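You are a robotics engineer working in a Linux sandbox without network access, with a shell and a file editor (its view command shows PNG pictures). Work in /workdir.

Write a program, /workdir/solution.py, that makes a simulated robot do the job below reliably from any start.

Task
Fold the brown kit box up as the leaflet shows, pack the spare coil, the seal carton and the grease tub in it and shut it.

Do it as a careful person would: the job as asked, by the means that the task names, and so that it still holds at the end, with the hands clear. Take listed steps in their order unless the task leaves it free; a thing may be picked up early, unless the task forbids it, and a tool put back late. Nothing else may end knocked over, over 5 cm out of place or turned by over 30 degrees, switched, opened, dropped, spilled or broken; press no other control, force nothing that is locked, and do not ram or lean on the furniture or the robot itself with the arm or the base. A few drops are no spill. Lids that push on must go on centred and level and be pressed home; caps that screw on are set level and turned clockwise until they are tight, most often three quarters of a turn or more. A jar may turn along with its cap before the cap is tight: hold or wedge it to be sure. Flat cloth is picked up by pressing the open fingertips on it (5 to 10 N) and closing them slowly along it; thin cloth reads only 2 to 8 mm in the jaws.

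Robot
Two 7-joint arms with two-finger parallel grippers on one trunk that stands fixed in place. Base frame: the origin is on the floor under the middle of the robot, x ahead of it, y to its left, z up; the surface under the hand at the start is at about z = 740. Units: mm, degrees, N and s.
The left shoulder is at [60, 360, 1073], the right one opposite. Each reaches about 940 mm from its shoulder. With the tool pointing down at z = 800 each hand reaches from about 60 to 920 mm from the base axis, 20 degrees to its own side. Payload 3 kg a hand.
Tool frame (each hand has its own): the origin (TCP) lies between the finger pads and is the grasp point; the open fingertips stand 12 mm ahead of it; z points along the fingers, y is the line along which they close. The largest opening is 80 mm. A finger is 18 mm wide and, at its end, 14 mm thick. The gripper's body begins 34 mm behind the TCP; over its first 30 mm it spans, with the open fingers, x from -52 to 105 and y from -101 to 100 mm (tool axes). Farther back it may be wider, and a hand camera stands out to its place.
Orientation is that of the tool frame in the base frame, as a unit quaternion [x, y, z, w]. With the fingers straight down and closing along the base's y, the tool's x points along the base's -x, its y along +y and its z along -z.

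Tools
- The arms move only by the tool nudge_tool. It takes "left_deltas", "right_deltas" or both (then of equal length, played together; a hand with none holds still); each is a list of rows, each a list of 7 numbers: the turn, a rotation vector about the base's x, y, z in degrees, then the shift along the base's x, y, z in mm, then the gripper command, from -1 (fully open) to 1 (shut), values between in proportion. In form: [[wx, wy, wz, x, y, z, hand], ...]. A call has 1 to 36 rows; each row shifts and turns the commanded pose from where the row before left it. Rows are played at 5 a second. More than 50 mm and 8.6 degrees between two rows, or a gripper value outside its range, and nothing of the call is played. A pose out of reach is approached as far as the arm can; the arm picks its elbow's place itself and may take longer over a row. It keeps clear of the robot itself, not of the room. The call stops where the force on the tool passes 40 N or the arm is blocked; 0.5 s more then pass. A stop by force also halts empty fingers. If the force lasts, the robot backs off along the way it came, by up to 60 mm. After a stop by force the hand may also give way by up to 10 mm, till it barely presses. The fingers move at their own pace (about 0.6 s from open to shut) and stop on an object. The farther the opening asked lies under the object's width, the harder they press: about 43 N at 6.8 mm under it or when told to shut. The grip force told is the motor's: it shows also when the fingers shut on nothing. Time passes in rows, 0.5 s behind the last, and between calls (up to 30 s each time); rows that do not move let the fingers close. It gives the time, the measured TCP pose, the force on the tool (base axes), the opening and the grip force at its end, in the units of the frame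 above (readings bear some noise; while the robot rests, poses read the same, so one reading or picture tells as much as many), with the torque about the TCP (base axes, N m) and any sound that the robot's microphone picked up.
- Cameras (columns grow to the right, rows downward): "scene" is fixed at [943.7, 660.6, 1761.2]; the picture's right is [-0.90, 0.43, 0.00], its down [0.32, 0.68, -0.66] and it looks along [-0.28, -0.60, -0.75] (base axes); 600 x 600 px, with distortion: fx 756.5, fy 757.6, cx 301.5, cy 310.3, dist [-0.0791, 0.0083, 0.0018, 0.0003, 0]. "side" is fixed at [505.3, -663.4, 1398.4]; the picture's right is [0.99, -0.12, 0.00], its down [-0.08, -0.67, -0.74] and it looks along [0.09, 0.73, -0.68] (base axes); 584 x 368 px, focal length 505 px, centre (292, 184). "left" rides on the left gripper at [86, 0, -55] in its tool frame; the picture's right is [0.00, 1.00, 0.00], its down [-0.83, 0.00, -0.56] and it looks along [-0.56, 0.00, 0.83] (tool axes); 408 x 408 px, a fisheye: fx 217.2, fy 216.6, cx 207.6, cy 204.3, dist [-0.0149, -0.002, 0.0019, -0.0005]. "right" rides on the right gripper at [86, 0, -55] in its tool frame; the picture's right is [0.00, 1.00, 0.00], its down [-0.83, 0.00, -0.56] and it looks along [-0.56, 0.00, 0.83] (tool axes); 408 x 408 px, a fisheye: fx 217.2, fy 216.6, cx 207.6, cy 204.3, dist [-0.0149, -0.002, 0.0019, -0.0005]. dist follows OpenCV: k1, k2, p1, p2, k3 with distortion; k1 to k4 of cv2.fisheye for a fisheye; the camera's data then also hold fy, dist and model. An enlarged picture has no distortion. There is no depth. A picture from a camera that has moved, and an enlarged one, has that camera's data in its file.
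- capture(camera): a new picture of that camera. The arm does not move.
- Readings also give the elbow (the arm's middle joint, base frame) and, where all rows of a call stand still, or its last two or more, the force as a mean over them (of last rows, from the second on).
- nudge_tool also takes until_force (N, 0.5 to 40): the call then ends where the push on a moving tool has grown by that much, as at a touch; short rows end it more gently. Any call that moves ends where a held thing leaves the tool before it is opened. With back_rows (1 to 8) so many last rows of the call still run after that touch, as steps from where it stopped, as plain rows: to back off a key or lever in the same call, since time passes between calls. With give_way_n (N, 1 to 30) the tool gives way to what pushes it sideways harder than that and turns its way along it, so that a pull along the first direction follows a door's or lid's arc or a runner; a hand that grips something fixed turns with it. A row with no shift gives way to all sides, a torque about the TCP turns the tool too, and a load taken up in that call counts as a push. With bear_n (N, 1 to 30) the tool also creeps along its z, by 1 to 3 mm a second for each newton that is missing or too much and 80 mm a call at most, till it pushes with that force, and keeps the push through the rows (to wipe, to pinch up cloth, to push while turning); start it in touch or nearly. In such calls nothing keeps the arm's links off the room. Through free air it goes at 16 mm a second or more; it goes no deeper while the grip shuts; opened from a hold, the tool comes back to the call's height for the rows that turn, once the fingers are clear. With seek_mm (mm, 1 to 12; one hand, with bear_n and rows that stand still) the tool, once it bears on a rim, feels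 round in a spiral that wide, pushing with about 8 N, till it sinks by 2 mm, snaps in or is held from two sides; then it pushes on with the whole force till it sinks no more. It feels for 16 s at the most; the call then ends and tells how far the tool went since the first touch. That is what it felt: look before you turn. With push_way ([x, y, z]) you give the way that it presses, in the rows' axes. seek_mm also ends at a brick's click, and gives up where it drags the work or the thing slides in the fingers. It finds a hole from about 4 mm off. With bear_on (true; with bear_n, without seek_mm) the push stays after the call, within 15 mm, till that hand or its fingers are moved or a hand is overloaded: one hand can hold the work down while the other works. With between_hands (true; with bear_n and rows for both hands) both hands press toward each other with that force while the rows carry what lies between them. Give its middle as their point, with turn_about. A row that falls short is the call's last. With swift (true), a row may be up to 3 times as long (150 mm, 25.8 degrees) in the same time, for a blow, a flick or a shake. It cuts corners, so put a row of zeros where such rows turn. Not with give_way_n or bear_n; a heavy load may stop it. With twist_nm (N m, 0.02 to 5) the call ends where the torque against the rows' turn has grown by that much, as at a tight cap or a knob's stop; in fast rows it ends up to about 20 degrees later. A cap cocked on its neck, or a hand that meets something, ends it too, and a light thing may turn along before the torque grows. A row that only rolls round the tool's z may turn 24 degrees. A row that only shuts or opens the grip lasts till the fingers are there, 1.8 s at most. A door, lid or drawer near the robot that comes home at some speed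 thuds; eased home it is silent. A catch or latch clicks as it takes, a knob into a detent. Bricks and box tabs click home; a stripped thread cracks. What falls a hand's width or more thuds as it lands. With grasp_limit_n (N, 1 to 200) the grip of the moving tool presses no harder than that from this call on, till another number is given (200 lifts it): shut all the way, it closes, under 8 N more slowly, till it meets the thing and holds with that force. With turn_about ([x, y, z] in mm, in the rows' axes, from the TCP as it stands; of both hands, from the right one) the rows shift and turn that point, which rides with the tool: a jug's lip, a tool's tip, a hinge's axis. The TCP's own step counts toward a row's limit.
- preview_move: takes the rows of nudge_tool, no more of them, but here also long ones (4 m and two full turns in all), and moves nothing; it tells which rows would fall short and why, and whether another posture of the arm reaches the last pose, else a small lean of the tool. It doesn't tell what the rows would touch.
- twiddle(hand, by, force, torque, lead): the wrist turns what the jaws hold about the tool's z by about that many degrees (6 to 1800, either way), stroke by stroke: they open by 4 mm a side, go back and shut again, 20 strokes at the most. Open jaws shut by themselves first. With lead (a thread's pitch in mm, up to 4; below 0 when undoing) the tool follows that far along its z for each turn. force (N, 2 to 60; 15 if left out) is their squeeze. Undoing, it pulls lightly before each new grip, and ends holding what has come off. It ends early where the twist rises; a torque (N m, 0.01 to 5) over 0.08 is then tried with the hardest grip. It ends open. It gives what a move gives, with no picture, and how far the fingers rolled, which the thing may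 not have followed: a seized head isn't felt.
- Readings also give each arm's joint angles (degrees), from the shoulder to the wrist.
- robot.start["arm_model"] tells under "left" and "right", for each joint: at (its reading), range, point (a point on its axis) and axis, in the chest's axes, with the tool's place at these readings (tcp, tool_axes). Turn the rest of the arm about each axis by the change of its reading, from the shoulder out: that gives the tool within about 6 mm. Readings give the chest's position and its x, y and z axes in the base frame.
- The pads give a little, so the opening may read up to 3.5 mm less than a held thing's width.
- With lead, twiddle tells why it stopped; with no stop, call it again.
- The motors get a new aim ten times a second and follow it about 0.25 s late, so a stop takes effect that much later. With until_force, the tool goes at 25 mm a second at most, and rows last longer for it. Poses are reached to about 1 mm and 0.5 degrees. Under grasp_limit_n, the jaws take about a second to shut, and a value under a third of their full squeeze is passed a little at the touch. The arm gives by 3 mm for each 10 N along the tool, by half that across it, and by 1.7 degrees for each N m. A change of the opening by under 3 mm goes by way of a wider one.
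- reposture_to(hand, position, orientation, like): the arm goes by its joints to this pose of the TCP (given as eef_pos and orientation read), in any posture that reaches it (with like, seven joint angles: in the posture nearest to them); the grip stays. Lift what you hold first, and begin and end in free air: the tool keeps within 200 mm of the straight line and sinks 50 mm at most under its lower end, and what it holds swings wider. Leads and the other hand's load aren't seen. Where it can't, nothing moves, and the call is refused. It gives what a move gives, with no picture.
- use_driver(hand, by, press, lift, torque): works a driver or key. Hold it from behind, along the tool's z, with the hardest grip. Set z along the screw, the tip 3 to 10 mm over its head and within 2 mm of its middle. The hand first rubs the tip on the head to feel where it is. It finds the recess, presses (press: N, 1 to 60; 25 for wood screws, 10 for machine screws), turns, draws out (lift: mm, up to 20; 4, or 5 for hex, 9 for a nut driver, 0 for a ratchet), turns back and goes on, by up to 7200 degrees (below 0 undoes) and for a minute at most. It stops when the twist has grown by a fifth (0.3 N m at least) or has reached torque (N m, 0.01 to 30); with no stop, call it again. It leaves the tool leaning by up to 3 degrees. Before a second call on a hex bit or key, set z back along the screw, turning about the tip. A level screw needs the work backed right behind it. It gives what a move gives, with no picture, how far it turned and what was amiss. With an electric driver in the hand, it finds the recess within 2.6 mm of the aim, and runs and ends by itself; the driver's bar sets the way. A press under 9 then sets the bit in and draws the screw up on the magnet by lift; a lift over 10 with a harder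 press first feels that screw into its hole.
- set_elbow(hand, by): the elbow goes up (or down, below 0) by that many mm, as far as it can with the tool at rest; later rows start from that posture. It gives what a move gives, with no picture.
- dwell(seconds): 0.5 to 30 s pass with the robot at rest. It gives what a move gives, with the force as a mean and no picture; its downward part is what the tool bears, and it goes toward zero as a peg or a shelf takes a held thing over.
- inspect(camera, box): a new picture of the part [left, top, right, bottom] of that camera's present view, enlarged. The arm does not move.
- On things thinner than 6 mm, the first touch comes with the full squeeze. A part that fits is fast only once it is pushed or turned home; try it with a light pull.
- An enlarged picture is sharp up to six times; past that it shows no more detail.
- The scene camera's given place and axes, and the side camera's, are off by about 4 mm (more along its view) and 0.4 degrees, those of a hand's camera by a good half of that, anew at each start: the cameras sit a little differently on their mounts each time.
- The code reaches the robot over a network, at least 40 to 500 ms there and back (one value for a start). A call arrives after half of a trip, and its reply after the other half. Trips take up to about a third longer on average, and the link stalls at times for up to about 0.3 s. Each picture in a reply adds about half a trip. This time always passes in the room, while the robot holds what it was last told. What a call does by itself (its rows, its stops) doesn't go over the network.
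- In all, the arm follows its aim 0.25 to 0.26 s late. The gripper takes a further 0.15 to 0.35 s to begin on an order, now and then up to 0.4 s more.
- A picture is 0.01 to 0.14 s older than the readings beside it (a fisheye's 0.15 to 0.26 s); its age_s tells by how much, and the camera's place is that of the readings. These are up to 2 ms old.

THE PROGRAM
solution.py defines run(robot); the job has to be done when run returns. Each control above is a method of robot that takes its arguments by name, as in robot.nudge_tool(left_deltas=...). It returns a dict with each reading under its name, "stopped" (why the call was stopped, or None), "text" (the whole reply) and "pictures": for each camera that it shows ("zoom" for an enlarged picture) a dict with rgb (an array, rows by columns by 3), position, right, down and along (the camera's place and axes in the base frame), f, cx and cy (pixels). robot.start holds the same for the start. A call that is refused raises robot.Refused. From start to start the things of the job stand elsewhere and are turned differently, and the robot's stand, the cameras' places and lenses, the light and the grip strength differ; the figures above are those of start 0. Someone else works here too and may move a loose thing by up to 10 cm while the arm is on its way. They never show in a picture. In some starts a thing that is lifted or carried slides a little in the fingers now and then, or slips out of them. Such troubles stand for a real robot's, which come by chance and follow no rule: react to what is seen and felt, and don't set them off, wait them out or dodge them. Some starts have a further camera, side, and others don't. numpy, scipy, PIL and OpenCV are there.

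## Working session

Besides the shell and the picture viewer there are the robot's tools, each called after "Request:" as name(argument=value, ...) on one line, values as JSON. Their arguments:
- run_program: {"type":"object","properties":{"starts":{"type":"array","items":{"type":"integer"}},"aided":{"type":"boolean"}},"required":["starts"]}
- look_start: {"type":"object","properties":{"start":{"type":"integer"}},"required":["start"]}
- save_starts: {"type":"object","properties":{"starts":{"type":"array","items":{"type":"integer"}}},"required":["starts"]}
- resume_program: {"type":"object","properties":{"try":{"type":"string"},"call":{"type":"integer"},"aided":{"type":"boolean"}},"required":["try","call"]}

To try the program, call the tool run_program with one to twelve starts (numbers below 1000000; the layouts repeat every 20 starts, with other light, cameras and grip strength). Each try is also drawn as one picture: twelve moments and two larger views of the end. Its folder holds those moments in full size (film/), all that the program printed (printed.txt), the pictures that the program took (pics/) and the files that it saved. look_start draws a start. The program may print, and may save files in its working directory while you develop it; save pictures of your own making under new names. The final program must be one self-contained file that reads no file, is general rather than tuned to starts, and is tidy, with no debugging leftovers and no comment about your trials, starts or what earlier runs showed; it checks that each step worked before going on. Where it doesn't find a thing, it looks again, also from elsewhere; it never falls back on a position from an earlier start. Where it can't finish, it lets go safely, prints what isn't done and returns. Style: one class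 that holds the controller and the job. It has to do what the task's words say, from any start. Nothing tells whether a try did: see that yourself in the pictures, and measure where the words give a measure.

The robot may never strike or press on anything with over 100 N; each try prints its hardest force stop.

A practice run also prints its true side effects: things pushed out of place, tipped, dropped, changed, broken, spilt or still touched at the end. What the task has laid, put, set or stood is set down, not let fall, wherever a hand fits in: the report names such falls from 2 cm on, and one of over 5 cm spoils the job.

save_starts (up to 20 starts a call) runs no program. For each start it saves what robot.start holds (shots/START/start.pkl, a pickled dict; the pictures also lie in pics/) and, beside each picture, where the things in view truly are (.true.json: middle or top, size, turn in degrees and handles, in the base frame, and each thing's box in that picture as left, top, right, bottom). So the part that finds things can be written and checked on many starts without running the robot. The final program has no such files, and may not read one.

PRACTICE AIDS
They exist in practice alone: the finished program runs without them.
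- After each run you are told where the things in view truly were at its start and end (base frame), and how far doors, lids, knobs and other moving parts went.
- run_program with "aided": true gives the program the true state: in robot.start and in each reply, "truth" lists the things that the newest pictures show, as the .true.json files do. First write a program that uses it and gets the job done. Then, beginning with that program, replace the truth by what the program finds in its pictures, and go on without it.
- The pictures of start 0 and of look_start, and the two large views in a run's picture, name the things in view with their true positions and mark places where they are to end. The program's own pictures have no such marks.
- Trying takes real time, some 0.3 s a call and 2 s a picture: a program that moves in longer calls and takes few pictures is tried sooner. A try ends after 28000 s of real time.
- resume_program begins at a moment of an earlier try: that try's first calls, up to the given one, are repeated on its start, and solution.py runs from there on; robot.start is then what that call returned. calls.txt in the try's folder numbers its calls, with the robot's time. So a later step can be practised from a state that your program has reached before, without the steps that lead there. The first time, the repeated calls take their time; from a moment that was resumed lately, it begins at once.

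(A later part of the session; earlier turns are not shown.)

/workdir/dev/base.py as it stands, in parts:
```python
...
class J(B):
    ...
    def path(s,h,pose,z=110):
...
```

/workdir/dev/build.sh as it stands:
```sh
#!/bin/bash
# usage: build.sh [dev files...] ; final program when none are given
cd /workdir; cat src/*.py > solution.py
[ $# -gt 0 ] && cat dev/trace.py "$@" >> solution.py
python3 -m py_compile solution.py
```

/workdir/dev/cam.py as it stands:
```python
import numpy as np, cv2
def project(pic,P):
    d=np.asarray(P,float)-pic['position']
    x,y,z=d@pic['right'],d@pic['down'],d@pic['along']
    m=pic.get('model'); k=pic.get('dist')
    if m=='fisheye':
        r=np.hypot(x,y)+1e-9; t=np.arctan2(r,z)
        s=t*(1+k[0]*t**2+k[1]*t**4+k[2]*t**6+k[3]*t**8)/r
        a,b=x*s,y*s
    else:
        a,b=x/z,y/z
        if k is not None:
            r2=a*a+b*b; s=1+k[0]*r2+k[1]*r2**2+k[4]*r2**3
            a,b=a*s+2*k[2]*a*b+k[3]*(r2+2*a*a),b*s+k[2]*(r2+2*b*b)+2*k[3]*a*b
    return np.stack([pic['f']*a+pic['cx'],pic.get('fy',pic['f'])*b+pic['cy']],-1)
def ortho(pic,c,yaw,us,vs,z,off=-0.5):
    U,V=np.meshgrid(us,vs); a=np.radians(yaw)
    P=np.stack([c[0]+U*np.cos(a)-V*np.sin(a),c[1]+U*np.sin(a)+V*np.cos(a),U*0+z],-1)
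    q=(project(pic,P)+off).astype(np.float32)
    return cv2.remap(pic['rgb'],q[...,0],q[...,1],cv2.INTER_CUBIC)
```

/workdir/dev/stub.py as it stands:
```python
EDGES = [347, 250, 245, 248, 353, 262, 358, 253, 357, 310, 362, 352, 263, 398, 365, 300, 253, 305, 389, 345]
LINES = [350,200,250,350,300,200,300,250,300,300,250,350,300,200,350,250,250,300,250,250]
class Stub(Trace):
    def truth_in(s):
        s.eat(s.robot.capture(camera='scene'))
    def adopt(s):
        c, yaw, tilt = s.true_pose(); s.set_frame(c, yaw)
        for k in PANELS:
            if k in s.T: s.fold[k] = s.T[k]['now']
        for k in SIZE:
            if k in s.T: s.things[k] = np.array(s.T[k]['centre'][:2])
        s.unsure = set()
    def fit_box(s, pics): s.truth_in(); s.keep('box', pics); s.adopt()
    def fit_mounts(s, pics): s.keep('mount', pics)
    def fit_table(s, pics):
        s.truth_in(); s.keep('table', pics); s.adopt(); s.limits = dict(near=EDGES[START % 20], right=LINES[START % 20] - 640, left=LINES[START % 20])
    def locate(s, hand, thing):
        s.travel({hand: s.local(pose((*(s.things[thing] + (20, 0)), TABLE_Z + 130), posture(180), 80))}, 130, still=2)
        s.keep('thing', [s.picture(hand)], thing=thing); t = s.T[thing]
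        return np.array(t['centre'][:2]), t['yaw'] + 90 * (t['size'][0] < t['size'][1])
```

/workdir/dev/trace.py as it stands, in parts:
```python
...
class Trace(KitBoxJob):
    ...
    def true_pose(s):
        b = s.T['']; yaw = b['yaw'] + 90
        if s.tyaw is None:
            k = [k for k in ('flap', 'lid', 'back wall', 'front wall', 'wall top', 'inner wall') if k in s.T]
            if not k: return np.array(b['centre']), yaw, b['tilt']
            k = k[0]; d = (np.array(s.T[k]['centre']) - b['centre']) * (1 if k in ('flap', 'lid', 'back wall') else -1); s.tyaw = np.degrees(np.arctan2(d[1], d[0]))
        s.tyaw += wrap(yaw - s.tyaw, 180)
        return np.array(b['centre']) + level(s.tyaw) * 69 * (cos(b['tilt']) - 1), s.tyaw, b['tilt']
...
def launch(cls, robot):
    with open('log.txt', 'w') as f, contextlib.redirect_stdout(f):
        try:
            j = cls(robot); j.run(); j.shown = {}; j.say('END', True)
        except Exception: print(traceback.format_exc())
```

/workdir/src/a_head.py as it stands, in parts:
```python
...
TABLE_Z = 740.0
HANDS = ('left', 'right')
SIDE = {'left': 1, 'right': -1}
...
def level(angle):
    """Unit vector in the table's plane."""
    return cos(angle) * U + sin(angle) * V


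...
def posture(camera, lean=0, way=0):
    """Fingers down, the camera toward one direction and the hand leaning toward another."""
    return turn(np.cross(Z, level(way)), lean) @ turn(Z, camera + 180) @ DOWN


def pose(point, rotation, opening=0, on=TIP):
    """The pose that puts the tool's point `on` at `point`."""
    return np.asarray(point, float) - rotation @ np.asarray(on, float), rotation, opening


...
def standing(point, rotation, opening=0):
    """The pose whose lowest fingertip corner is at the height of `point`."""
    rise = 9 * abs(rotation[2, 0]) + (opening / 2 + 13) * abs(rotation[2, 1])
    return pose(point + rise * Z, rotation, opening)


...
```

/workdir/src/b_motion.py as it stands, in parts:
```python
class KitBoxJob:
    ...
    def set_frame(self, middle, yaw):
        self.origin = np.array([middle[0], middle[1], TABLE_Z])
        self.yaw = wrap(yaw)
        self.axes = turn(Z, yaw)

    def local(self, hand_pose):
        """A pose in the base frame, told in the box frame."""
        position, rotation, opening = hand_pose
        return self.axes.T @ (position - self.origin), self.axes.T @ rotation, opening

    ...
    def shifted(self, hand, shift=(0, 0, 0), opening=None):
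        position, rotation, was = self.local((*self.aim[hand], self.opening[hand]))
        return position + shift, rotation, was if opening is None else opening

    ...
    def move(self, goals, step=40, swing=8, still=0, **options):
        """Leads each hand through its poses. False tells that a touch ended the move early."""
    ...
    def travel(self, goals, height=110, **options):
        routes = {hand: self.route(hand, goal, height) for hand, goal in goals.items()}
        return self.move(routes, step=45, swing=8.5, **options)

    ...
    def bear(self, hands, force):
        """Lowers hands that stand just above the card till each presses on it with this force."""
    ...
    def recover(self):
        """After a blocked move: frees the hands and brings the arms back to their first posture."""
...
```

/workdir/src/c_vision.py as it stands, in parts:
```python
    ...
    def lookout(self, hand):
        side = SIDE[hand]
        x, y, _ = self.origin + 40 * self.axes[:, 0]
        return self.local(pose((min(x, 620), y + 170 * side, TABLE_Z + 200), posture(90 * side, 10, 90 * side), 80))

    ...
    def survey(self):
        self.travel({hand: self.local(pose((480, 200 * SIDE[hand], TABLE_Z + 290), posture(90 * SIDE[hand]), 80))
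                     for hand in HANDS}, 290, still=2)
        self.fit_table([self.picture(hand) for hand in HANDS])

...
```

```bash
cd /workdir/runs; for s in 120 58; do echo == $s; cut -c1-150 044_start$s/log.txt | sed -n '/shut the lid J/,$p'; done; for s in 120 41 58 43 53; do echo == $s; grep -E '!!|AGAIN|not done|Error' 044_start$s/log.txt | grep -v '!! stopped' | sed -e 's/the force on the tool passed its limit at//' -e 's/(the readings are.*now the me//' | cut -c1-200; done
```

```text
== 120
1084 ## shut the lid J 38,-7,-15,147,13,37,-77 8,-6,15,147,18,37,-81 | | d0,0,0 
1089 shut_lid:721 | | d0,0,0 
1092 shut_lid:722 | | d0,0,0 
1094 shut_lid:723 | | d0,-1,0 
1106 shut_lid:724 | bw=91 lbe=90 l=29 | d-1,-2,0 
1108 shut_lid:725 | | d-2,-1,0 
1112 shut_lid:726 | | d-5,-1,0 
1115 shut_lid:727 | | d-1,-1,0 
1120 shut_lid:728 | l=66 | d-1,-2,0 
1122 shut_lid:741 | l=68 | d-1,-1,0 
1124 shut_lid:741 | l=71 | d-1,-2,0 
1125 shut_lid:741 | | d-1,-2,0 R0,-0,4
1127 shut_lid:741 | l=74 | d-1,-1,0 R3,-1,11
1129 shut_lid:741 | bw=88 f=88 | d-1,-1,0 R3,-3,18
1134 shut_lid:747 | | d-1,-1,0 R4,-2,18
1136 shut_lid:748 | f=92 l=62 | d-5,-1,0 
1138 shut_lid:749 | | d-5,-1,0 
1153 10s | bw=86 f=92 fw=89 iw=94 lbe=89 lfe=90 ls=90 lw=95 l=62 rbe=85 rfe=90 rs=90 rw=92 wt=84 | d-6,-1,0 
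1184 40s | bw=86 f=92 fw=89 iw=94 lbe=89 lfe=90 ls=90 lw=95 l=62 rbe=85 rfe=90 rs=90 rw=92 wt=84 | d-6,-1,0 
1187 look:311 | bw=50 lbe=86 l=43 | d-6,-1,0 
The job is not done: could not shut the lid
1187 END | bw=50 f=92 fw=89 iw=94 lbe=86 lfe=90 ls=90 lw=95 l=43 rbe=86 rfe=90 rs=90 rw=92 wt=84 | d0,0,0 
== 58
1326 ## shut the lid J 19,0,3,139,15,38,-80 31,-1,-11,140,15,38,-82 | | d0,0,0 
1332 !! shut_lid:721 out of reacharm can: row 13 (row 13: the arm is stretched; short by 4.0 mm and 1.0 degrees)[array([-56.1,  82.2, 179.8]), array([
1336 !! out of reach w=79.9,79.7 | | d0,0,0 
The job is not done: could not shut the lid
1350 END | bw=36 f=59 fw=89 iw=94 lbe=85 lfe=90 ls=90 lw=95 rbe=84 rfe=90 rs=89 rw=97 wt=85 | d0,0,0 
== 120
313 ## fold the left front ear AGAIN J -9,4,29,135,12,39,-80 22,3,-2,134,14,41,-82 | | d0,0,0 
519 ## raise the front wall AGAIN J 5,6,14,131,12,40,-80 -15,7,33,132,10,40,-80 | | d0,0,0 
The job is not done: could not shut the lid
== 41
47 !! drag_blank:376 stopped in row 3 (right hand):  40 N [array([-0.3, 94.6,  5.1]), array([ 25.8, -83.5,   4.9])] | | d3,7,-1 
65 ## lay the blank straight AGAIN J 30,-5,7,145,15,34,-64 22,-20,-13,160,9,38,-87 | | d0,0,0 
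76 !! drag_blank:376 stopped in row 5 (right hand):  40 N [array([  0.9, 102.1,   4.7]), array([ 29.6, -74.6,   5.2])] | | d8,17,0 
96 ## lay the blank straight AGAIN J 25,-5,12,146,16,35,-66 22,-19,-12,159,10,38,-87 | | d0,0,0 
141 !! lift_edge:395 stopped in row 6 (right hand):  40 N [array([  -1. , -142.4,    0.5])] | | d0,0,0 
155 ## fold the right side AGAIN J 25,-5,6,145,15,36,-70 22,-12,-7,153,13,37,-86 | | d0,0,0 
553 ## raise the front wall AGAIN J 13,-3,18,144,16,36,-72 -14,-13,29,151,25,40,-94 | | d0,0,0 
913 !! hold_down:252 out of reachrm can: row 6 (row 6: the arm would meet the other arm; short by 17.0 mm and 0.0 degrees)[array([167. ,  54.4, 106.2])] | | d0,0,0 t38 
913 !! out of reach w=29.9,0.0 | | d0,0,0 t38 
928 ## fold the flap AGAIN J 24,-8,9,149,17,35,-70 24,-17,-8,158,12,37,-83 | | d0,0,0 t38 
938 !! hold_down:252 out of reachrm can: row 5 (row 5: the arm would meet the other arm; short by 24.0 mm and 1.0 degrees)[array([139.4,  80.1, 128.9])] | | d0,0,0 t38 
938 !! out of reach w=30.2,0.0 | | d0,0,0 t38 
954 ## fold the flap AGAIN J 27,-8,6,149,16,35,-71 25,-17,-9,158,12,37,-83 | | d0,0,0 t38 
964 !! hold_down:252 out of reachrm can: row 5 (row 5: the arm would meet the other arm; short by 20.0 mm and 0.0 degrees)[array([143.4,  80.4, 124. ])] | | d0,0,0 t38 
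964 !! out of reach w=30.2,0.0 | | d0,0,0 t38 
980 ## fold the flap AGAIN J 25,-8,7,149,16,35,-71 26,-18,-10,158,11,37,-83 | | d0,0,0 t38 
990 !! hold_down:252 out of reachrm can: row 5 (row 5: the arm would meet the other arm; short by 18.0 mm and 0.0 degrees)[array([143.2,  80. , 126. ])] | | d0,0,0 t38 
990 !! out of reach w=30.7,0.3 | | d0,0,0 t38 
The job is not done: could not fold the flap
== 58
132 ## lay the blank straight AGAIN J 50,1,-26,138,16,38,-78 -8,-2,25,141,16,39,-85 | | d0,0,0 
157 ## lay the blank straight AGAIN J 63,6,-39,133,20,40,-81 -31,1,46,138,14,40,-86 | | d0,0,0 
185 ## lay the blank straight AGAIN J 70,10,-47,130,24,42,-85 -46,7,61,135,6,40,-80 | | d0,0,0 
209 ## lay the blank straight AGAIN J 73,13,-53,128,29,45,-89 -51,15,67,132,-6,40,-70 | | d0,0,0 
223 !! drag_blank:377 stopped in row 10 (right hand):  40 N (the readings are from after the stop); the commanded pose is now the m[array([-31.9,  72.8,   4.9]), array([ 34. , -94. ,   4.9])] | | d-7,
241 ## lay the blank straight AGAIN J 9,9,11,127,12,41,-79 12,8,4,129,13,42,-83 | | d0,0,0 
608 ## fold the right front ear AGAIN J -8,10,28,127,7,42,-77 -17,9,34,129,7,41,-79 | | d0,0,0 
730 ## raise the front wall AGAIN J -6,12,24,124,7,42,-77 -9,12,26,125,7,42,-79 | | d0,0,0 
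1212 !! the fingers do not hold what t w=79.7,0.0 | | d0,0,0 
1227 ## pack the grease tub AGAIN J 13,0,9,139,15,38,-80 17,-1,2,140,15,38,-82 | | d0,0,0 
1332 !! shut_lid:721 out of reacharm can: row 13 (row 13: the arm is stretched; short by 4.0 mm and 1.0 degrees)[array([-56.1,  82.2, 179.8]), array([247.3,  -3.1, 177.6])] | | d0,0,0 
1336 !! out of reach w=79.9,79.7 | | d0,0,0 
The job is not done: could not shut the lid
== 43
46 !! drag_blank:376 stopped in row 4 (right hand):  40 N [array([83.4, 62.1,  4.9]), array([-39.2, -72.4,   4.7])] | | d11,-4,0 
63 ## lay the blank straight AGAIN J 24,-15,-0,155,16,36,-79 23,-13,4,154,16,36,-76 | | d0,0,0 
88 ## lay the blank straight AGAIN J -12,-11,34,149,25,39,-88 52,-8,-27,149,9,35,-72 | | d0,0,0 
211 !! lift_edge:395 stopped in row 6 (left hand):  40 N a[array([  0.8, 142.1,   0.5])] | | d-0,-4,0 
228 ## fold the left side AGAIN J 19,-8,4,148,16,37,-79 19,-8,4,148,17,36,-80 | | d0,0,0 
749 ## fold the left wing AGAIN J -24,-20,51,153,39,42,-94 0,-14,26,154,26,38,-85 | | d0,0,0 t39 
902 !! lift_edge:393 stopped in row 10 (right hand):  40 N (the readings are from after the stop); the commanded pose is now the m[array([296.4, -50.3,  77.4])] | | d0,0,0 t38 R1,-1,-2
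920 ## fold the flap AGAIN J 22,-13,3,154,17,36,-78 22,-13,3,154,17,36,-78 | | d0,0,0 t38 
929 !! hold_down:252 out of reachrm can: row 6 (row 6: the arm would meet the other arm; short by 36.0 mm and 1.0 degrees)[array([154.8,  67.2, 116.6])] | | d0,0,0 t38 
929 !! out of reach w=29.6,0.0 | | d0,0,0 t38 
944 ## fold the flap AGAIN J 27,-13,-2,154,15,36,-77 24,-14,2,154,17,36,-78 | | d0,0,0 t38 
954 !! hold_down:252 out of reachrm can: row 6 (row 6: the arm would meet the other arm; short by 33.0 mm and 1.0 degrees)[array([153.7,  67.2, 116.2])] | | d0,0,0 t38 
954 !! out of reach w=29.9,0.1 | | d0,0,0 t38 
969 ## fold the flap AGAIN J 23,-13,3,154,16,36,-77 24,-13,1,154,16,36,-78 | | d0,0,0 t38 
979 !! hold_down:252 out of reachrm can: row 5 (row 5: the arm would meet the other arm; short by 6.0 mm and 0.0 degrees)[array([148.9,  67. , 116.7])] | | d0,0,0 t38 
979 !! out of reach w=30.1,0.0 | | d0,0,0 t38 
The job is not done: could not fold the flap
== 53
334 !! hold_down:252 out of reachrm can: row 13 (row 13: the arm is stretched; short by 5.0 mm and 2.0 degrees)[array([156.9,   3.7, 100.8])] | | d0,0,0 
334 !! out of reach w=80.2,80.1 | | d0,0,0 
338 !! recover:288 out of reachrm can: row 7 (row 7: the arm is stretched; short by 12.0 mm and 0.0 degrees)[array([155.9,   4.5, 176.1])] | | d0,0,0 
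353 ## fold the right front ear AGAIN J 9,14,16,121,8,41,-73 9,8,2,128,14,43,-90 | | d0,0,0 
357 !! hold_down:252 out of reachrm can: row 13 (row 13: the arm is stretched; short by 5.0 mm and 2.0 degrees)[array([157.3,   4.2, 100.9])] | | d0,0,0 
357 !! out of reach w=80.2,80.1 | | d0,0,0 
360 !! recover:288 out of reachrm can: row 7 (row 7: the arm is stretched; short by 35.0 mm and 0.0 degrees)[array([156. ,   4.5, 153.3])] | | d0,0,0 
375 ## fold the right front ear AGAIN J 11,14,14,121,9,41,-72 8,8,3,128,14,43,-89 | | d0,0,0 
379 !! hold_down:252 out of reachrm can: row 13 (row 13: the arm is stretched; short by 6.0 mm and 2.0 degrees)[array([157.6,   2.4, 100.8])] | | d0,0,0 
379 !! out of reach w=80.2,80.1 | | d0,0,0 
394 ## fold the right front ear AGAIN J 9,14,16,121,8,42,-72 7,8,4,129,14,42,-89 | | d0,0,0 
398 !! hold_down:252 out of reachrm can: row 13 (row 13: the arm is stretched; short by 5.0 mm and 2.0 degrees)[array([157.1,   3.7,  99.5])] | | d0,0,0 
398 !! out of reach w=80.2,80.1 | | d0,0,0 
The job is not done: could not fold the right front ear
```

```bash
cd /workdir && for s in 120 58; do grep -B7 -m1 'ear AGAIN' runs/044_start$s/log.txt | cut -c1-130; done; python3 - <<'EOF'
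import pickle,glob,sys,numpy as np,cv2,json
sys.path.insert(0,'dev')
from cam import *
ims=[]
for s in (1,2,3,7,12,16,13,18):
    v=pickle.load(open(f'shots/{s}/start.pkl','rb')); p=v['pictures']['scene']
    ims.append(cv2.resize(p['rgb'][100:600,50:600,::-1],(385,350)))
cv2.imwrite('/tmp/m.png',np.vstack([np.hstack(ims[:4]),np.hstack(ims[4:])]))
for f in glob.glob('shots/*/pics/*.true.json')+glob.glob('shots/*/*.true.json'):
    j=json.load(open(f)); j=j if isinstance(j,list) else j.get('things',j)
    for t in j:
        if 'leaf' in t['name']: print(f,t)
EOF
```

```text
257 step:472 | lbe=66 | d1,0,0 t1 R-2,-4,20
262 step:473 | lbe=147 ls=85 | d1,0,0 R-2,-3,19
268 step:476 | lbe=84 | d1,0,0 R-2,-3,20
277 ## fold the left front ear J -28,4,48,135,10,39,-78 21,3,-2,135,15,39,-82 | | d0,0,0 
299 step:472 | lfe=68 ls=90 | d-0,-0,0 t1 R-5,-3,18
302 step:473 | lfe=75 | d17,-6,0 
304 step:478 | lfe=46 | d17,-6,0 R0,1,3
313 ## fold the left front ear AGAIN J -9,4,29,135,12,39,-80 22,3,-2,134,14,41,-82 | | d0,0,0 
550 step:472 | rbe=68 | d-0,-0,0 t1 L-4,4,18
555 step:473 | rbe=146 rs=85 | d0,0,0 L-3,4,19
562 step:476 | rbe=83 | d0,0,0 L-2,4,19
571 ## fold the right front ear J -7,10,26,128,8,41,-77 -36,12,53,129,-0,40,-73 | | d0,0,0 
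595 step:472 | rfe=68 rs=90 | d-0,-0,0 t1 L-3,1,20
598 step:473 | rfe=73 | d18,6,0 
600 step:478 | rfe=46 | d18,6,0 
608 ## fold the right front ear AGAIN J -8,10,28,127,7,42,-77 -17,9,34,129,7,41,-79 | | d0,0,0 
shots/5/pics/000_side.true.json {'name': 'leaflet', 'centre': [858.0, -210.0, 873.0], 'size': [420.0, 193.0, 265.0], 'yaw': -89.0, 'tilt': 0, 'foot_top_z': [740.0, 1005.0], 'box': [153, 0, 290, 136]}
shots/5/pics/000_scene.true.json {'name': 'leaflet', 'centre': [858.0, -210.0, 873.0], 'size': [420.0, 193.0, 265.0], 'yaw': -89.0, 'tilt': 0, 'foot_top_z': [740.0, 1005.0], 'box': [374, 144, 619, 400]}
shots/5/pics/000_right.true.json {'name': 'leaflet', 'centre': [858.0, -210.0, 873.0], 'size': [420.0, 193.0, 265.0], 'yaw': -89.0, 'tilt': 0, 'foot_top_z': [740.0, 1005.0], 'box': [121, 210, 394, 359]}
shots/5/pics/000_left.true.json {'name': 'leaflet', 'centre': [858.0, -210.0, 873.0], 'size': [420.0, 193.0, 265.0], 'yaw': -89.0, 'tilt': 0, 'foot_top_z': [740.0, 1005.0], 'box': [-26, 213, 166, 371]}
```

View /tmp/m.png

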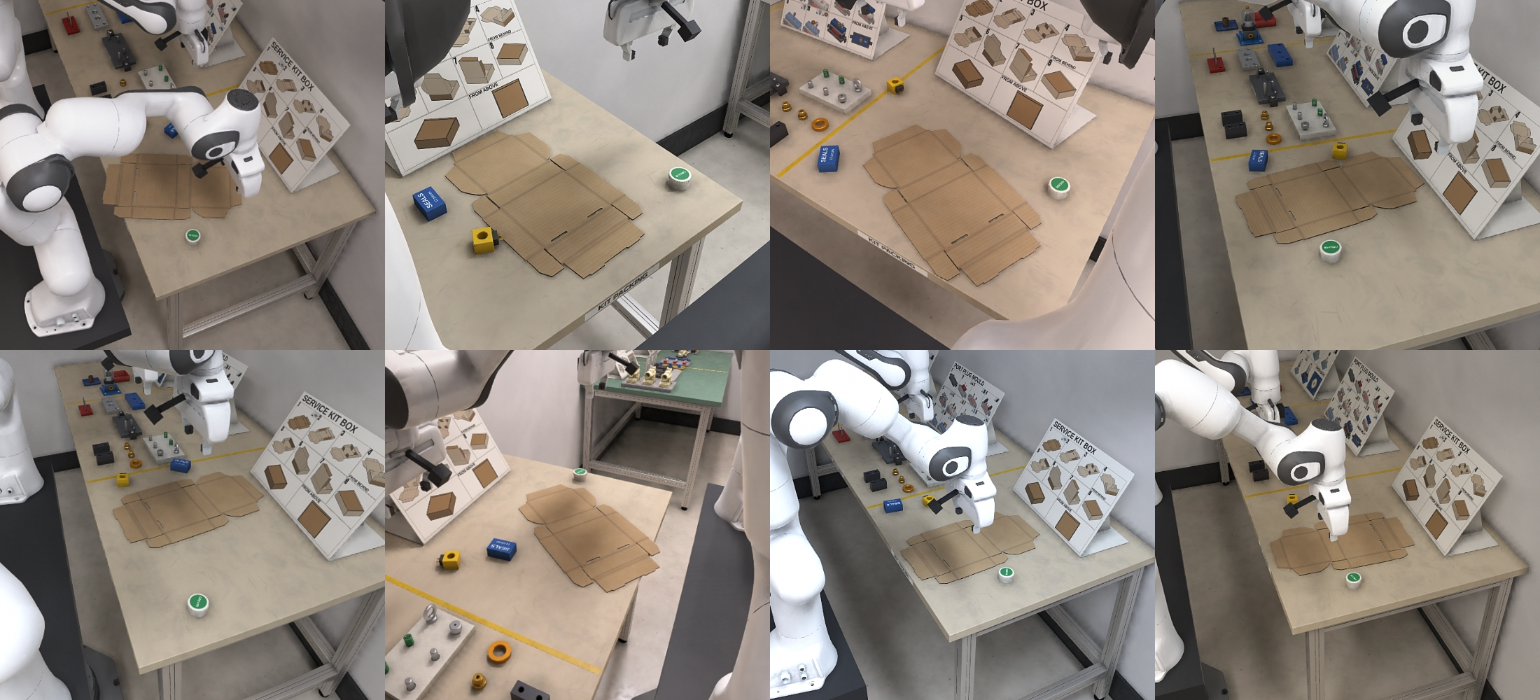

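```bash
cd /workdir && cat dev/pv.py; grep -A9 -m1 'raise the front wall J' runs/044_start120/log.txt | cut -c1-100;  sed -n '/raise the front wall J/,/fold the back wall/p' runs/044_start43/log.txt | cut -c1-100 | grep -v lift_edge; cat > dev/e.py <<'EOF'
class E(Stub):
    def pv(s, hand, goal):
        aim = s.aim[hand]; p, R = s.origin + s.axes @ goal[0], s.axes @ goal[1]
        tw = np.degrees(Rotation.from_matrix(R @ aim[1].T).as_rotvec()); sh = p - aim[0]
        r = s.robot.preview_move(**{hand + '_deltas': [[*(tw / 8).tolist(), *(sh / 8).tolist(), 0.]] * 8})
        import re
        m = re.findall(r'row (\d+): ([^;]*); short by ([\d.]+)', r['text'])
        return 'ok' if not m else f'{m[0][0]}/{m[0][1][-9:]}/{m[-1][2]}'
    def work(s):
        s.survey(); real = s.origin.copy(), s.yaw
        for xf, y0 in ((335, 0), (335, -60), (418, -60)):
            for cam, rl, rv in ((-90, 0, -48), (-90, 10, -55), (-45, 0, -48)):
                s.set_frame((xf, y0), 0); s.recover()
                try:
                    s.travel({'left': s.lookout('left')}, 170)
                    s.travel({'right': pose((283, rv, 35), posture(cam, rl, cam))})
                except InterruptedError: continue
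                out = []
                for u, v, c, lean, way in ((178, 46, 90, 15, 90), (200, 46, 90, 15, 90), (200, 46, 90, 25, 90), (205, 40, 135, 10, 135), (205, 40, 135, 20, 135), (205, 40, 135, 20, 90)):
                    out.append(s.pv('left', pose((u, v, 110), posture(c, lean, way))) + '+' + s.pv('left', pose((u, v, 35), posture(c, lean, way))))
                print(xf, y0, cam, rl, out, s.reading['right_elbow'], s.reading['left_elbow'], flush=True)
        s.recover(); s.set_frame(*real)
        for opening, lean, step, n in ((0, 10, 5, 7), (12, 10, 5, 7), (12, 0, 5, 7), (40, 10, 5, 7), (12, 10, 2.5, 7), (12, 10, 5, 4)):
            stops = 0; eff = []
            for k in range(6):
                s.truth_in(); s.adopt(); c0, y0, _ = s.true_pose(); m = c0 + 10 * level(y0); m[2] = TABLE_Z
                goal = np.array([440, -60 + 35 * (-1) ** k, TABLE_Z])
                def P(h, mid, z): return s.local(standing(mid + 90 * level(90 * SIDE[h]) + z * Z, posture(90 * SIDE[h], lean, 90 * SIDE[h]), opening))
                try:
                    s.travel({h: P(h, m, 12) for h in HANDS}, 20); s.move({h: P(h, m, 4) for h in HANDS}, step=2, still=2); s.bear(HANDS, n)
                    s.move({h: s.shifted(h, s.axes.T @ (goal - m)) for h in HANDS}, step=step)
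                    c1, y1, _ = s.true_pose(); eff.append(round(float(np.linalg.norm(c1 - c0) / np.linalg.norm(goal - m)), 2))
                except InterruptedError: stops += 1
                s.move({h: [s.shifted(h, z * Z) for z in (2, 4, 8, 20)] for h in HANDS})
            print('DRAG', opening, lean, step, n, 'stops', stops, eff, flush=True)
def run(robot): launch(E, robot)
EOF
dev/build.sh dev/stub.py dev/e.py && echo ok
```

```text
def preview(b,h,poses):
    p0,R0=b.cmd[h]; rows=[]
    for p,R,w in poses:
        p=b.C+b.Q@p; R=b.Q@R
        rows.append([*map(float,np.degrees(Rot.from_matrix(R@R0.T).as_rotvec())),*map(float,p-p0),0.]); p0,R0=p,R
    return b.r.preview_move(**{h+'_deltas':rows})['text']
def reared(pose,a):
    p,R,w=pose; c=np.array([69,0,1.4]); return (c+ry(a)@(p-c),ry(a)@R,w)
440 ## raise the front wall J 4,7,15,130,12,40,-80 -11,7,30,132,10,40,-80 | | d0,0,0 
472 lift_edge:402 | fw=4 | d3,2,0 L-4,-0,1 R-1,-2,19
474 lift_edge:402 | fw=8 iw=5 wt=6 | d3,2,0 L-4,2,-0 R-2,-2,19
475 lift_edge:402 | fw=13 wt=8 | d3,2,0 L-2,-0,-2 R-1,-2,20
477 lift_edge:402 | fw=0 iw=-0 wt=-0 | d3,2,0 R-0,-2,19
509 raise_front:518 | wt=13 | d5,2,0 R3,-0,18
519 ## raise the front wall AGAIN J 5,6,14,131,12,40,-80 -15,7,33,132,10,40,-80 | | d0,0,0 
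556 raise_front:518 | fw=32 iw=11 wt=36 | d2,1,-1 L-3,2,0 R-2,-0,20
559 raise_front:520 | fw=11 iw=0 wt=16 | d2,1,-1 R-1,-1,21
575 square_sides:491 | ls=91 rs=91 | d1,0,0 L-1,3,1 R1,-3,0
469 ## raise the front wall J 8,-7,16,147,19,37,-80 -10,-10,31,148,24,38,-87 | | d0,0,0 
478 hold_down:252 | rbe=80 | d0,0,0 
538 raise_front:518 | fw=24 iw=14 wt=44 | d3,1,0 L-3,1,1 R3,-1,19
540 raise_front:520 | fw=6 iw=-0 wt=18 | d3,1,0 R3,-1,20
555 square_sides:491 | ls=92 rs=91 | d0,0,0 
557 ## lock the front wall J 19,21,16,148,7,6,-61 4,22,23,148,-7,8,-60 | | d0,0,0 
584 roll_front:543 | fw=42 iw=10 wt=42 | d-0,1,0 t3 L-3,1,1 R-0,-3,18
595 roll_front:544 | fw=88 iw=32 lfe=89 rfe=89 wt=97 | d0,0,0 L7,0,4 R-2,-3,19
598 roll_front:545 | iw=46 | d0,0,0 L2,0,3 R-1,-2,18
600 roll_front:546 | iw=41 | d-8,-1,0 
607 roll_front:548 | iw=48 | d-9,-1,0 L2,1,3
609 roll_front:549 | iw=72 wt=79 | d-3,-1,0 L1,-1,2
611 roll_front:550 | iw=109 wt=71 | d3,-1,0 L0,1,3
618 roll_front:554 | iw=102 wt=78 | d4,-2,0 L-4,2,20
620 roll_front:554 | iw=100 wt=81 | d4,-2,0 L-4,4,26 heard: click, click
643 roll_front:561 | fw=90 | d4,-1,0 L1,0,5 R-2,-3,22
646 roll_front:562 | iw=96 wt=84 | d3,-1,0 L-0,0,6
656 ## fold the back wall J 2,-7,22,147,20,38,-82 -2,-8,24,148,21,38,-85 | | d0,0,0 
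ok
```

Request:
run_program(starts=[42], aided=true)

```text
start 42: the program ran to its end; ended at 586 s after 446 calls; force stops 5, the hardest at 40 N; side effects: none; picture: runs/045_start42/film.png
truly, at the start (base frame, mm): brown kit box middle [473.0, -91.0, 741.0], turned -87.0 degrees; spare coil middle [474.0, 64.0, 754.0], turned 155.0 degrees; brown kit box inside top [475.0, -91.0, 743.0], turned -87.0 degrees; seal carton middle [621.0, 98.0, 753.0], turned 0.0 degrees; grease tub middle [370.0, -325.0, 754.0], turned 88.0 degrees; brown kit box left back ear middle [558.0, 16.0, 741.0], turned to 0.0 degrees (shut 90.0, open 0.0); brown kit box left side middle [468.0, 12.0, 741.0], turned to 0.0 degrees (shut 90.0, open 0.0); brown kit box left lid wing middle [647.0, 11.0, 741.0], turned to 0.0 degrees (shut 90.0, open 0.0); brown kit box back wall middle [564.0, -87.0, 741.0], turned to -0.0 degrees (shut 90.0, open 0.0); lifting eye middle [588.0, 307.0, 773.0], turned -90.0 degrees; brown kit box left front ear middle [375.0, 7.0, 741.0], turned to -0.0 degrees (shut 90.0, open 0.0); sprue bush middle [528.0, 307.0, 761.0], turned -90.0 degrees; brown kit box lid middle [649.0, -82.0, 741.0], turned to 0.0 degrees (shut 90.0, open 0.0); brown kit box right back ear middle [568.0, -189.0, 741.0], turned to 0.0 degrees (shut 90.0, open 0.0); locating ring middle [438.0, 302.0, 745.0], turned 90.0 degrees; brown kit box right side middle [478.0, -194.0, 741.0], turned to 0.0 degrees (shut 90.0, open 0.0)
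truly, at the end (base frame, mm): brown kit box middle [432.0, -88.0, 742.0], turned -83.0 degrees; spare coil middle [461.0, 110.0, 754.0], turned -176.0 degrees; brown kit box inside top [434.0, -88.0, 743.0], turned -83.0 degrees; seal carton middle [617.0, 119.0, 753.0], turned 5.0 degrees; grease tub middle [370.0, -325.0, 754.0], turned 88.0 degrees; brown kit box right side middle [444.0, -191.0, 742.0], turned to -0.0 degrees (shut 90.0, open 0.0); brown kit box left side middle [420.0, 14.0, 741.0], turned to 0.0 degrees (shut 90.0, open 0.0); brown kit box left back ear middle [510.0, 24.0, 742.0], turned to 0.4 degrees (shut 90.0, open 0.0); brown kit box right front ear middle [352.0, -201.0, 742.0], turned to 0.2 degrees (shut 90.0, open 0.0); brown kit box right back ear middle [534.0, -180.0, 742.0], turned to 0.4 degrees (shut 90.0, open 0.0); brown kit box back wall middle [523.0, -78.0, 742.0], turned to 0.0 degrees (shut 90.0, open 0.0); brown kit box left front ear middle [328.0, 3.0, 742.0], turned to 0.2 degrees (shut 90.0, open 0.0); brown kit box front wall middle [342.0, -99.0, 742.0], turned to 0.1 degrees (shut 90.0, open 0.0); brown kit box wall top middle [318.0, -102.0, 742.0], turned to -0.0 degrees (shut 90.0, open 0.0); brown kit box left lid wing middle [599.0, 25.0, 742.0], turned to 0.0 degrees (shut 90.0, open 0.0); brown kit box inner wall middle [293.0, -105.0, 742.0], turned to -0.0 degrees (shut 90.0, open 0.0)
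truly, parts that move: brown kit box left back ear turns from 90 (shut) to 0 (open) degrees: 0 at the start, 0 to 0.5 on the way, 0.4 at the end; brown kit box left side turns from 90 (shut) to 0 (open) degrees: 0 at the start, 0 to 0.1 on the way, 0 at the end; brown kit box left lid wing turns from 90 (shut) to 0 (open) degrees: 0 at the start, 0 to 0 on the way, 0 at the end; brown kit box back wall turns from 90 (shut) to 0 (open) degrees: -0 at the start, -0 to -0 on the way, 0 at the end; brown kit box left front ear turns from 90 (shut) to 0 (open) degrees: -0 at the start, -0 to 0.3 on the way, 0.2 at the end; brown kit box lid turns from 90 (shut) to 0 (open) degrees: 0 at the start, 0 to 0 on the way, 0 at the end; brown kit box right back ear turns from 90 (shut) to 0 (open) degrees: 0 at the start, 0 to 0.4 on the way, 0.4 at the end; brown kit box right side turns from 90 (shut) to 0 (open) degrees: 0 at the start, 0 to 0.1 on the way, -0 at the end
```

```bash
cd /workdir && sed -e 's/the force on the tool passed its limit at//' -e 's/(the readings are.*now the m//' runs/045_start42/log.txt | cut -c1-250; grep -A3 -m2 'raise_front\|lift_edge:40[05]' runs/044_start43/log.txt | head -0
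```

```text
335 0 -90 0 ['ok+ok', 'ok+ok', 'ok+ok', '8/other arm/14.0+ok', 'ok+ok', '8/other arm/4.0+ok'] [312.7, -273.3, 1263.0] [26.5, 394.3, 1396.4]
335 0 -90 10 ['ok+ok', 'ok+ok', 'ok+ok', 'ok+ok', 'ok+ok', 'ok+ok'] [317.6, -291.5, 1264.2] [30.6, 394.3, 1395.6]
335 0 -45 0 ['ok+ok', 'ok+ok', 'ok+ok', '8/other arm/11.0+ok', 'ok+ok', 'ok+ok'] [317.7, -284.6, 1256.6] [28.0, 395.7, 1395.2]
335 -60 -90 0 ['ok+ok', 'ok+ok', 'ok+ok', '8/other arm/22.0+ok', '8/other arm/4.0+ok', '8/other arm/15.0+ok'] [307.5, -298.4, 1277.0] [54.6, 365.0, 1400.4]
335 -60 -90 10 ['ok+ok', 'ok+ok', 'ok+ok', 'ok+ok', 'ok+ok', 'ok+ok'] [308.2, -312.6, 1275.8] [52.6, 365.8, 1400.5]
335 -60 -45 0 ['ok+ok', 'ok+ok', 'ok+ok', '8/other arm/20.0+ok', 'ok+ok', '8/other arm/13.0+ok'] [313.0, -305.6, 1271.8] [56.3, 366.1, 1400.8]
418 -60 -90 0 ['ok+ok', 'ok+ok', 'ok+ok', '8/other arm/28.0+8/other arm/17.0', '8/other arm/7.0+ok', '8/other arm/20.0+ok'] [343.6, -295.4, 1226.3] [105.1, 330.7, 1396.6]
418 -60 -90 10 ['ok+ok', 'ok+ok', 'ok+ok', '8/other arm/4.0+ok', 'ok+ok', 'ok+ok'] [342.1, -319.2, 1229.8] [112.3, 328.7, 1395.9]
418 -60 -45 0 ['ok+ok', 'ok+ok', 'ok+ok', '8/other arm/27.0+8/other arm/8.0', '8/other arm/7.0+ok', '8/other arm/19.0+ok'] [344.7, -305.9, 1222.7] [106.4, 330.4, 1396.1]
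212 !! work:908 stopped in row 10 (left hand):  40 N e[array([ 9. , 52.2,  4.9]), array([   1.9, -129. ,    4.8])] | | d-2,-37,0 
DRAG 0 10 5 7 stops 1 [0.88, 0.89, 0.95, 0.93, 0.93]
DRAG 12 10 5 7 stops 0 [0.93, 0.92, 0.92, 0.95, 0.9, 0.91]
330 !! work:908 stopped in row 8 (right hand):  40 N e[array([ 15.4, 119.1,   3.4]), array([  7.1, -60.8,   3.3])] | | d2,26,0 
360 !! work:908 stopped in row 6 (left hand):  40 N ea[array([13.4, 71.9,  3.4]), array([   4.4, -108.5,    3.2])] | | d0,-14,1 
DRAG 12 0 5 7 stops 2 [0.85, 0.87, 0.84, 0.9]
DRAG 40 10 5 7 stops 0 [0.89, 0.94, 0.89, 0.93, 0.89, 0.91]
460 !! work:908 stopped in row 16 (right hand):  40 N [array([ 18.5, 122.6,   4.6]), array([  3.9, -57.2,   4.7])] | | d2,32,0 
483 !! work:908 stopped in row 17 (right hand):  40 N [array([ 20.4, 126.7,   4.6]), array([  4.8, -53.7,   4.8])] | | d4,36,0 
DRAG 12 10 2.5 7 stops 2 [0.95, 0.98, 0.93, 0.97]
DRAG 12 10 5 4 stops 0 [0.9, 0.8, 0.86, 0.89, 0.83, 0.87]
586 END | | d-5,-52,1 
```

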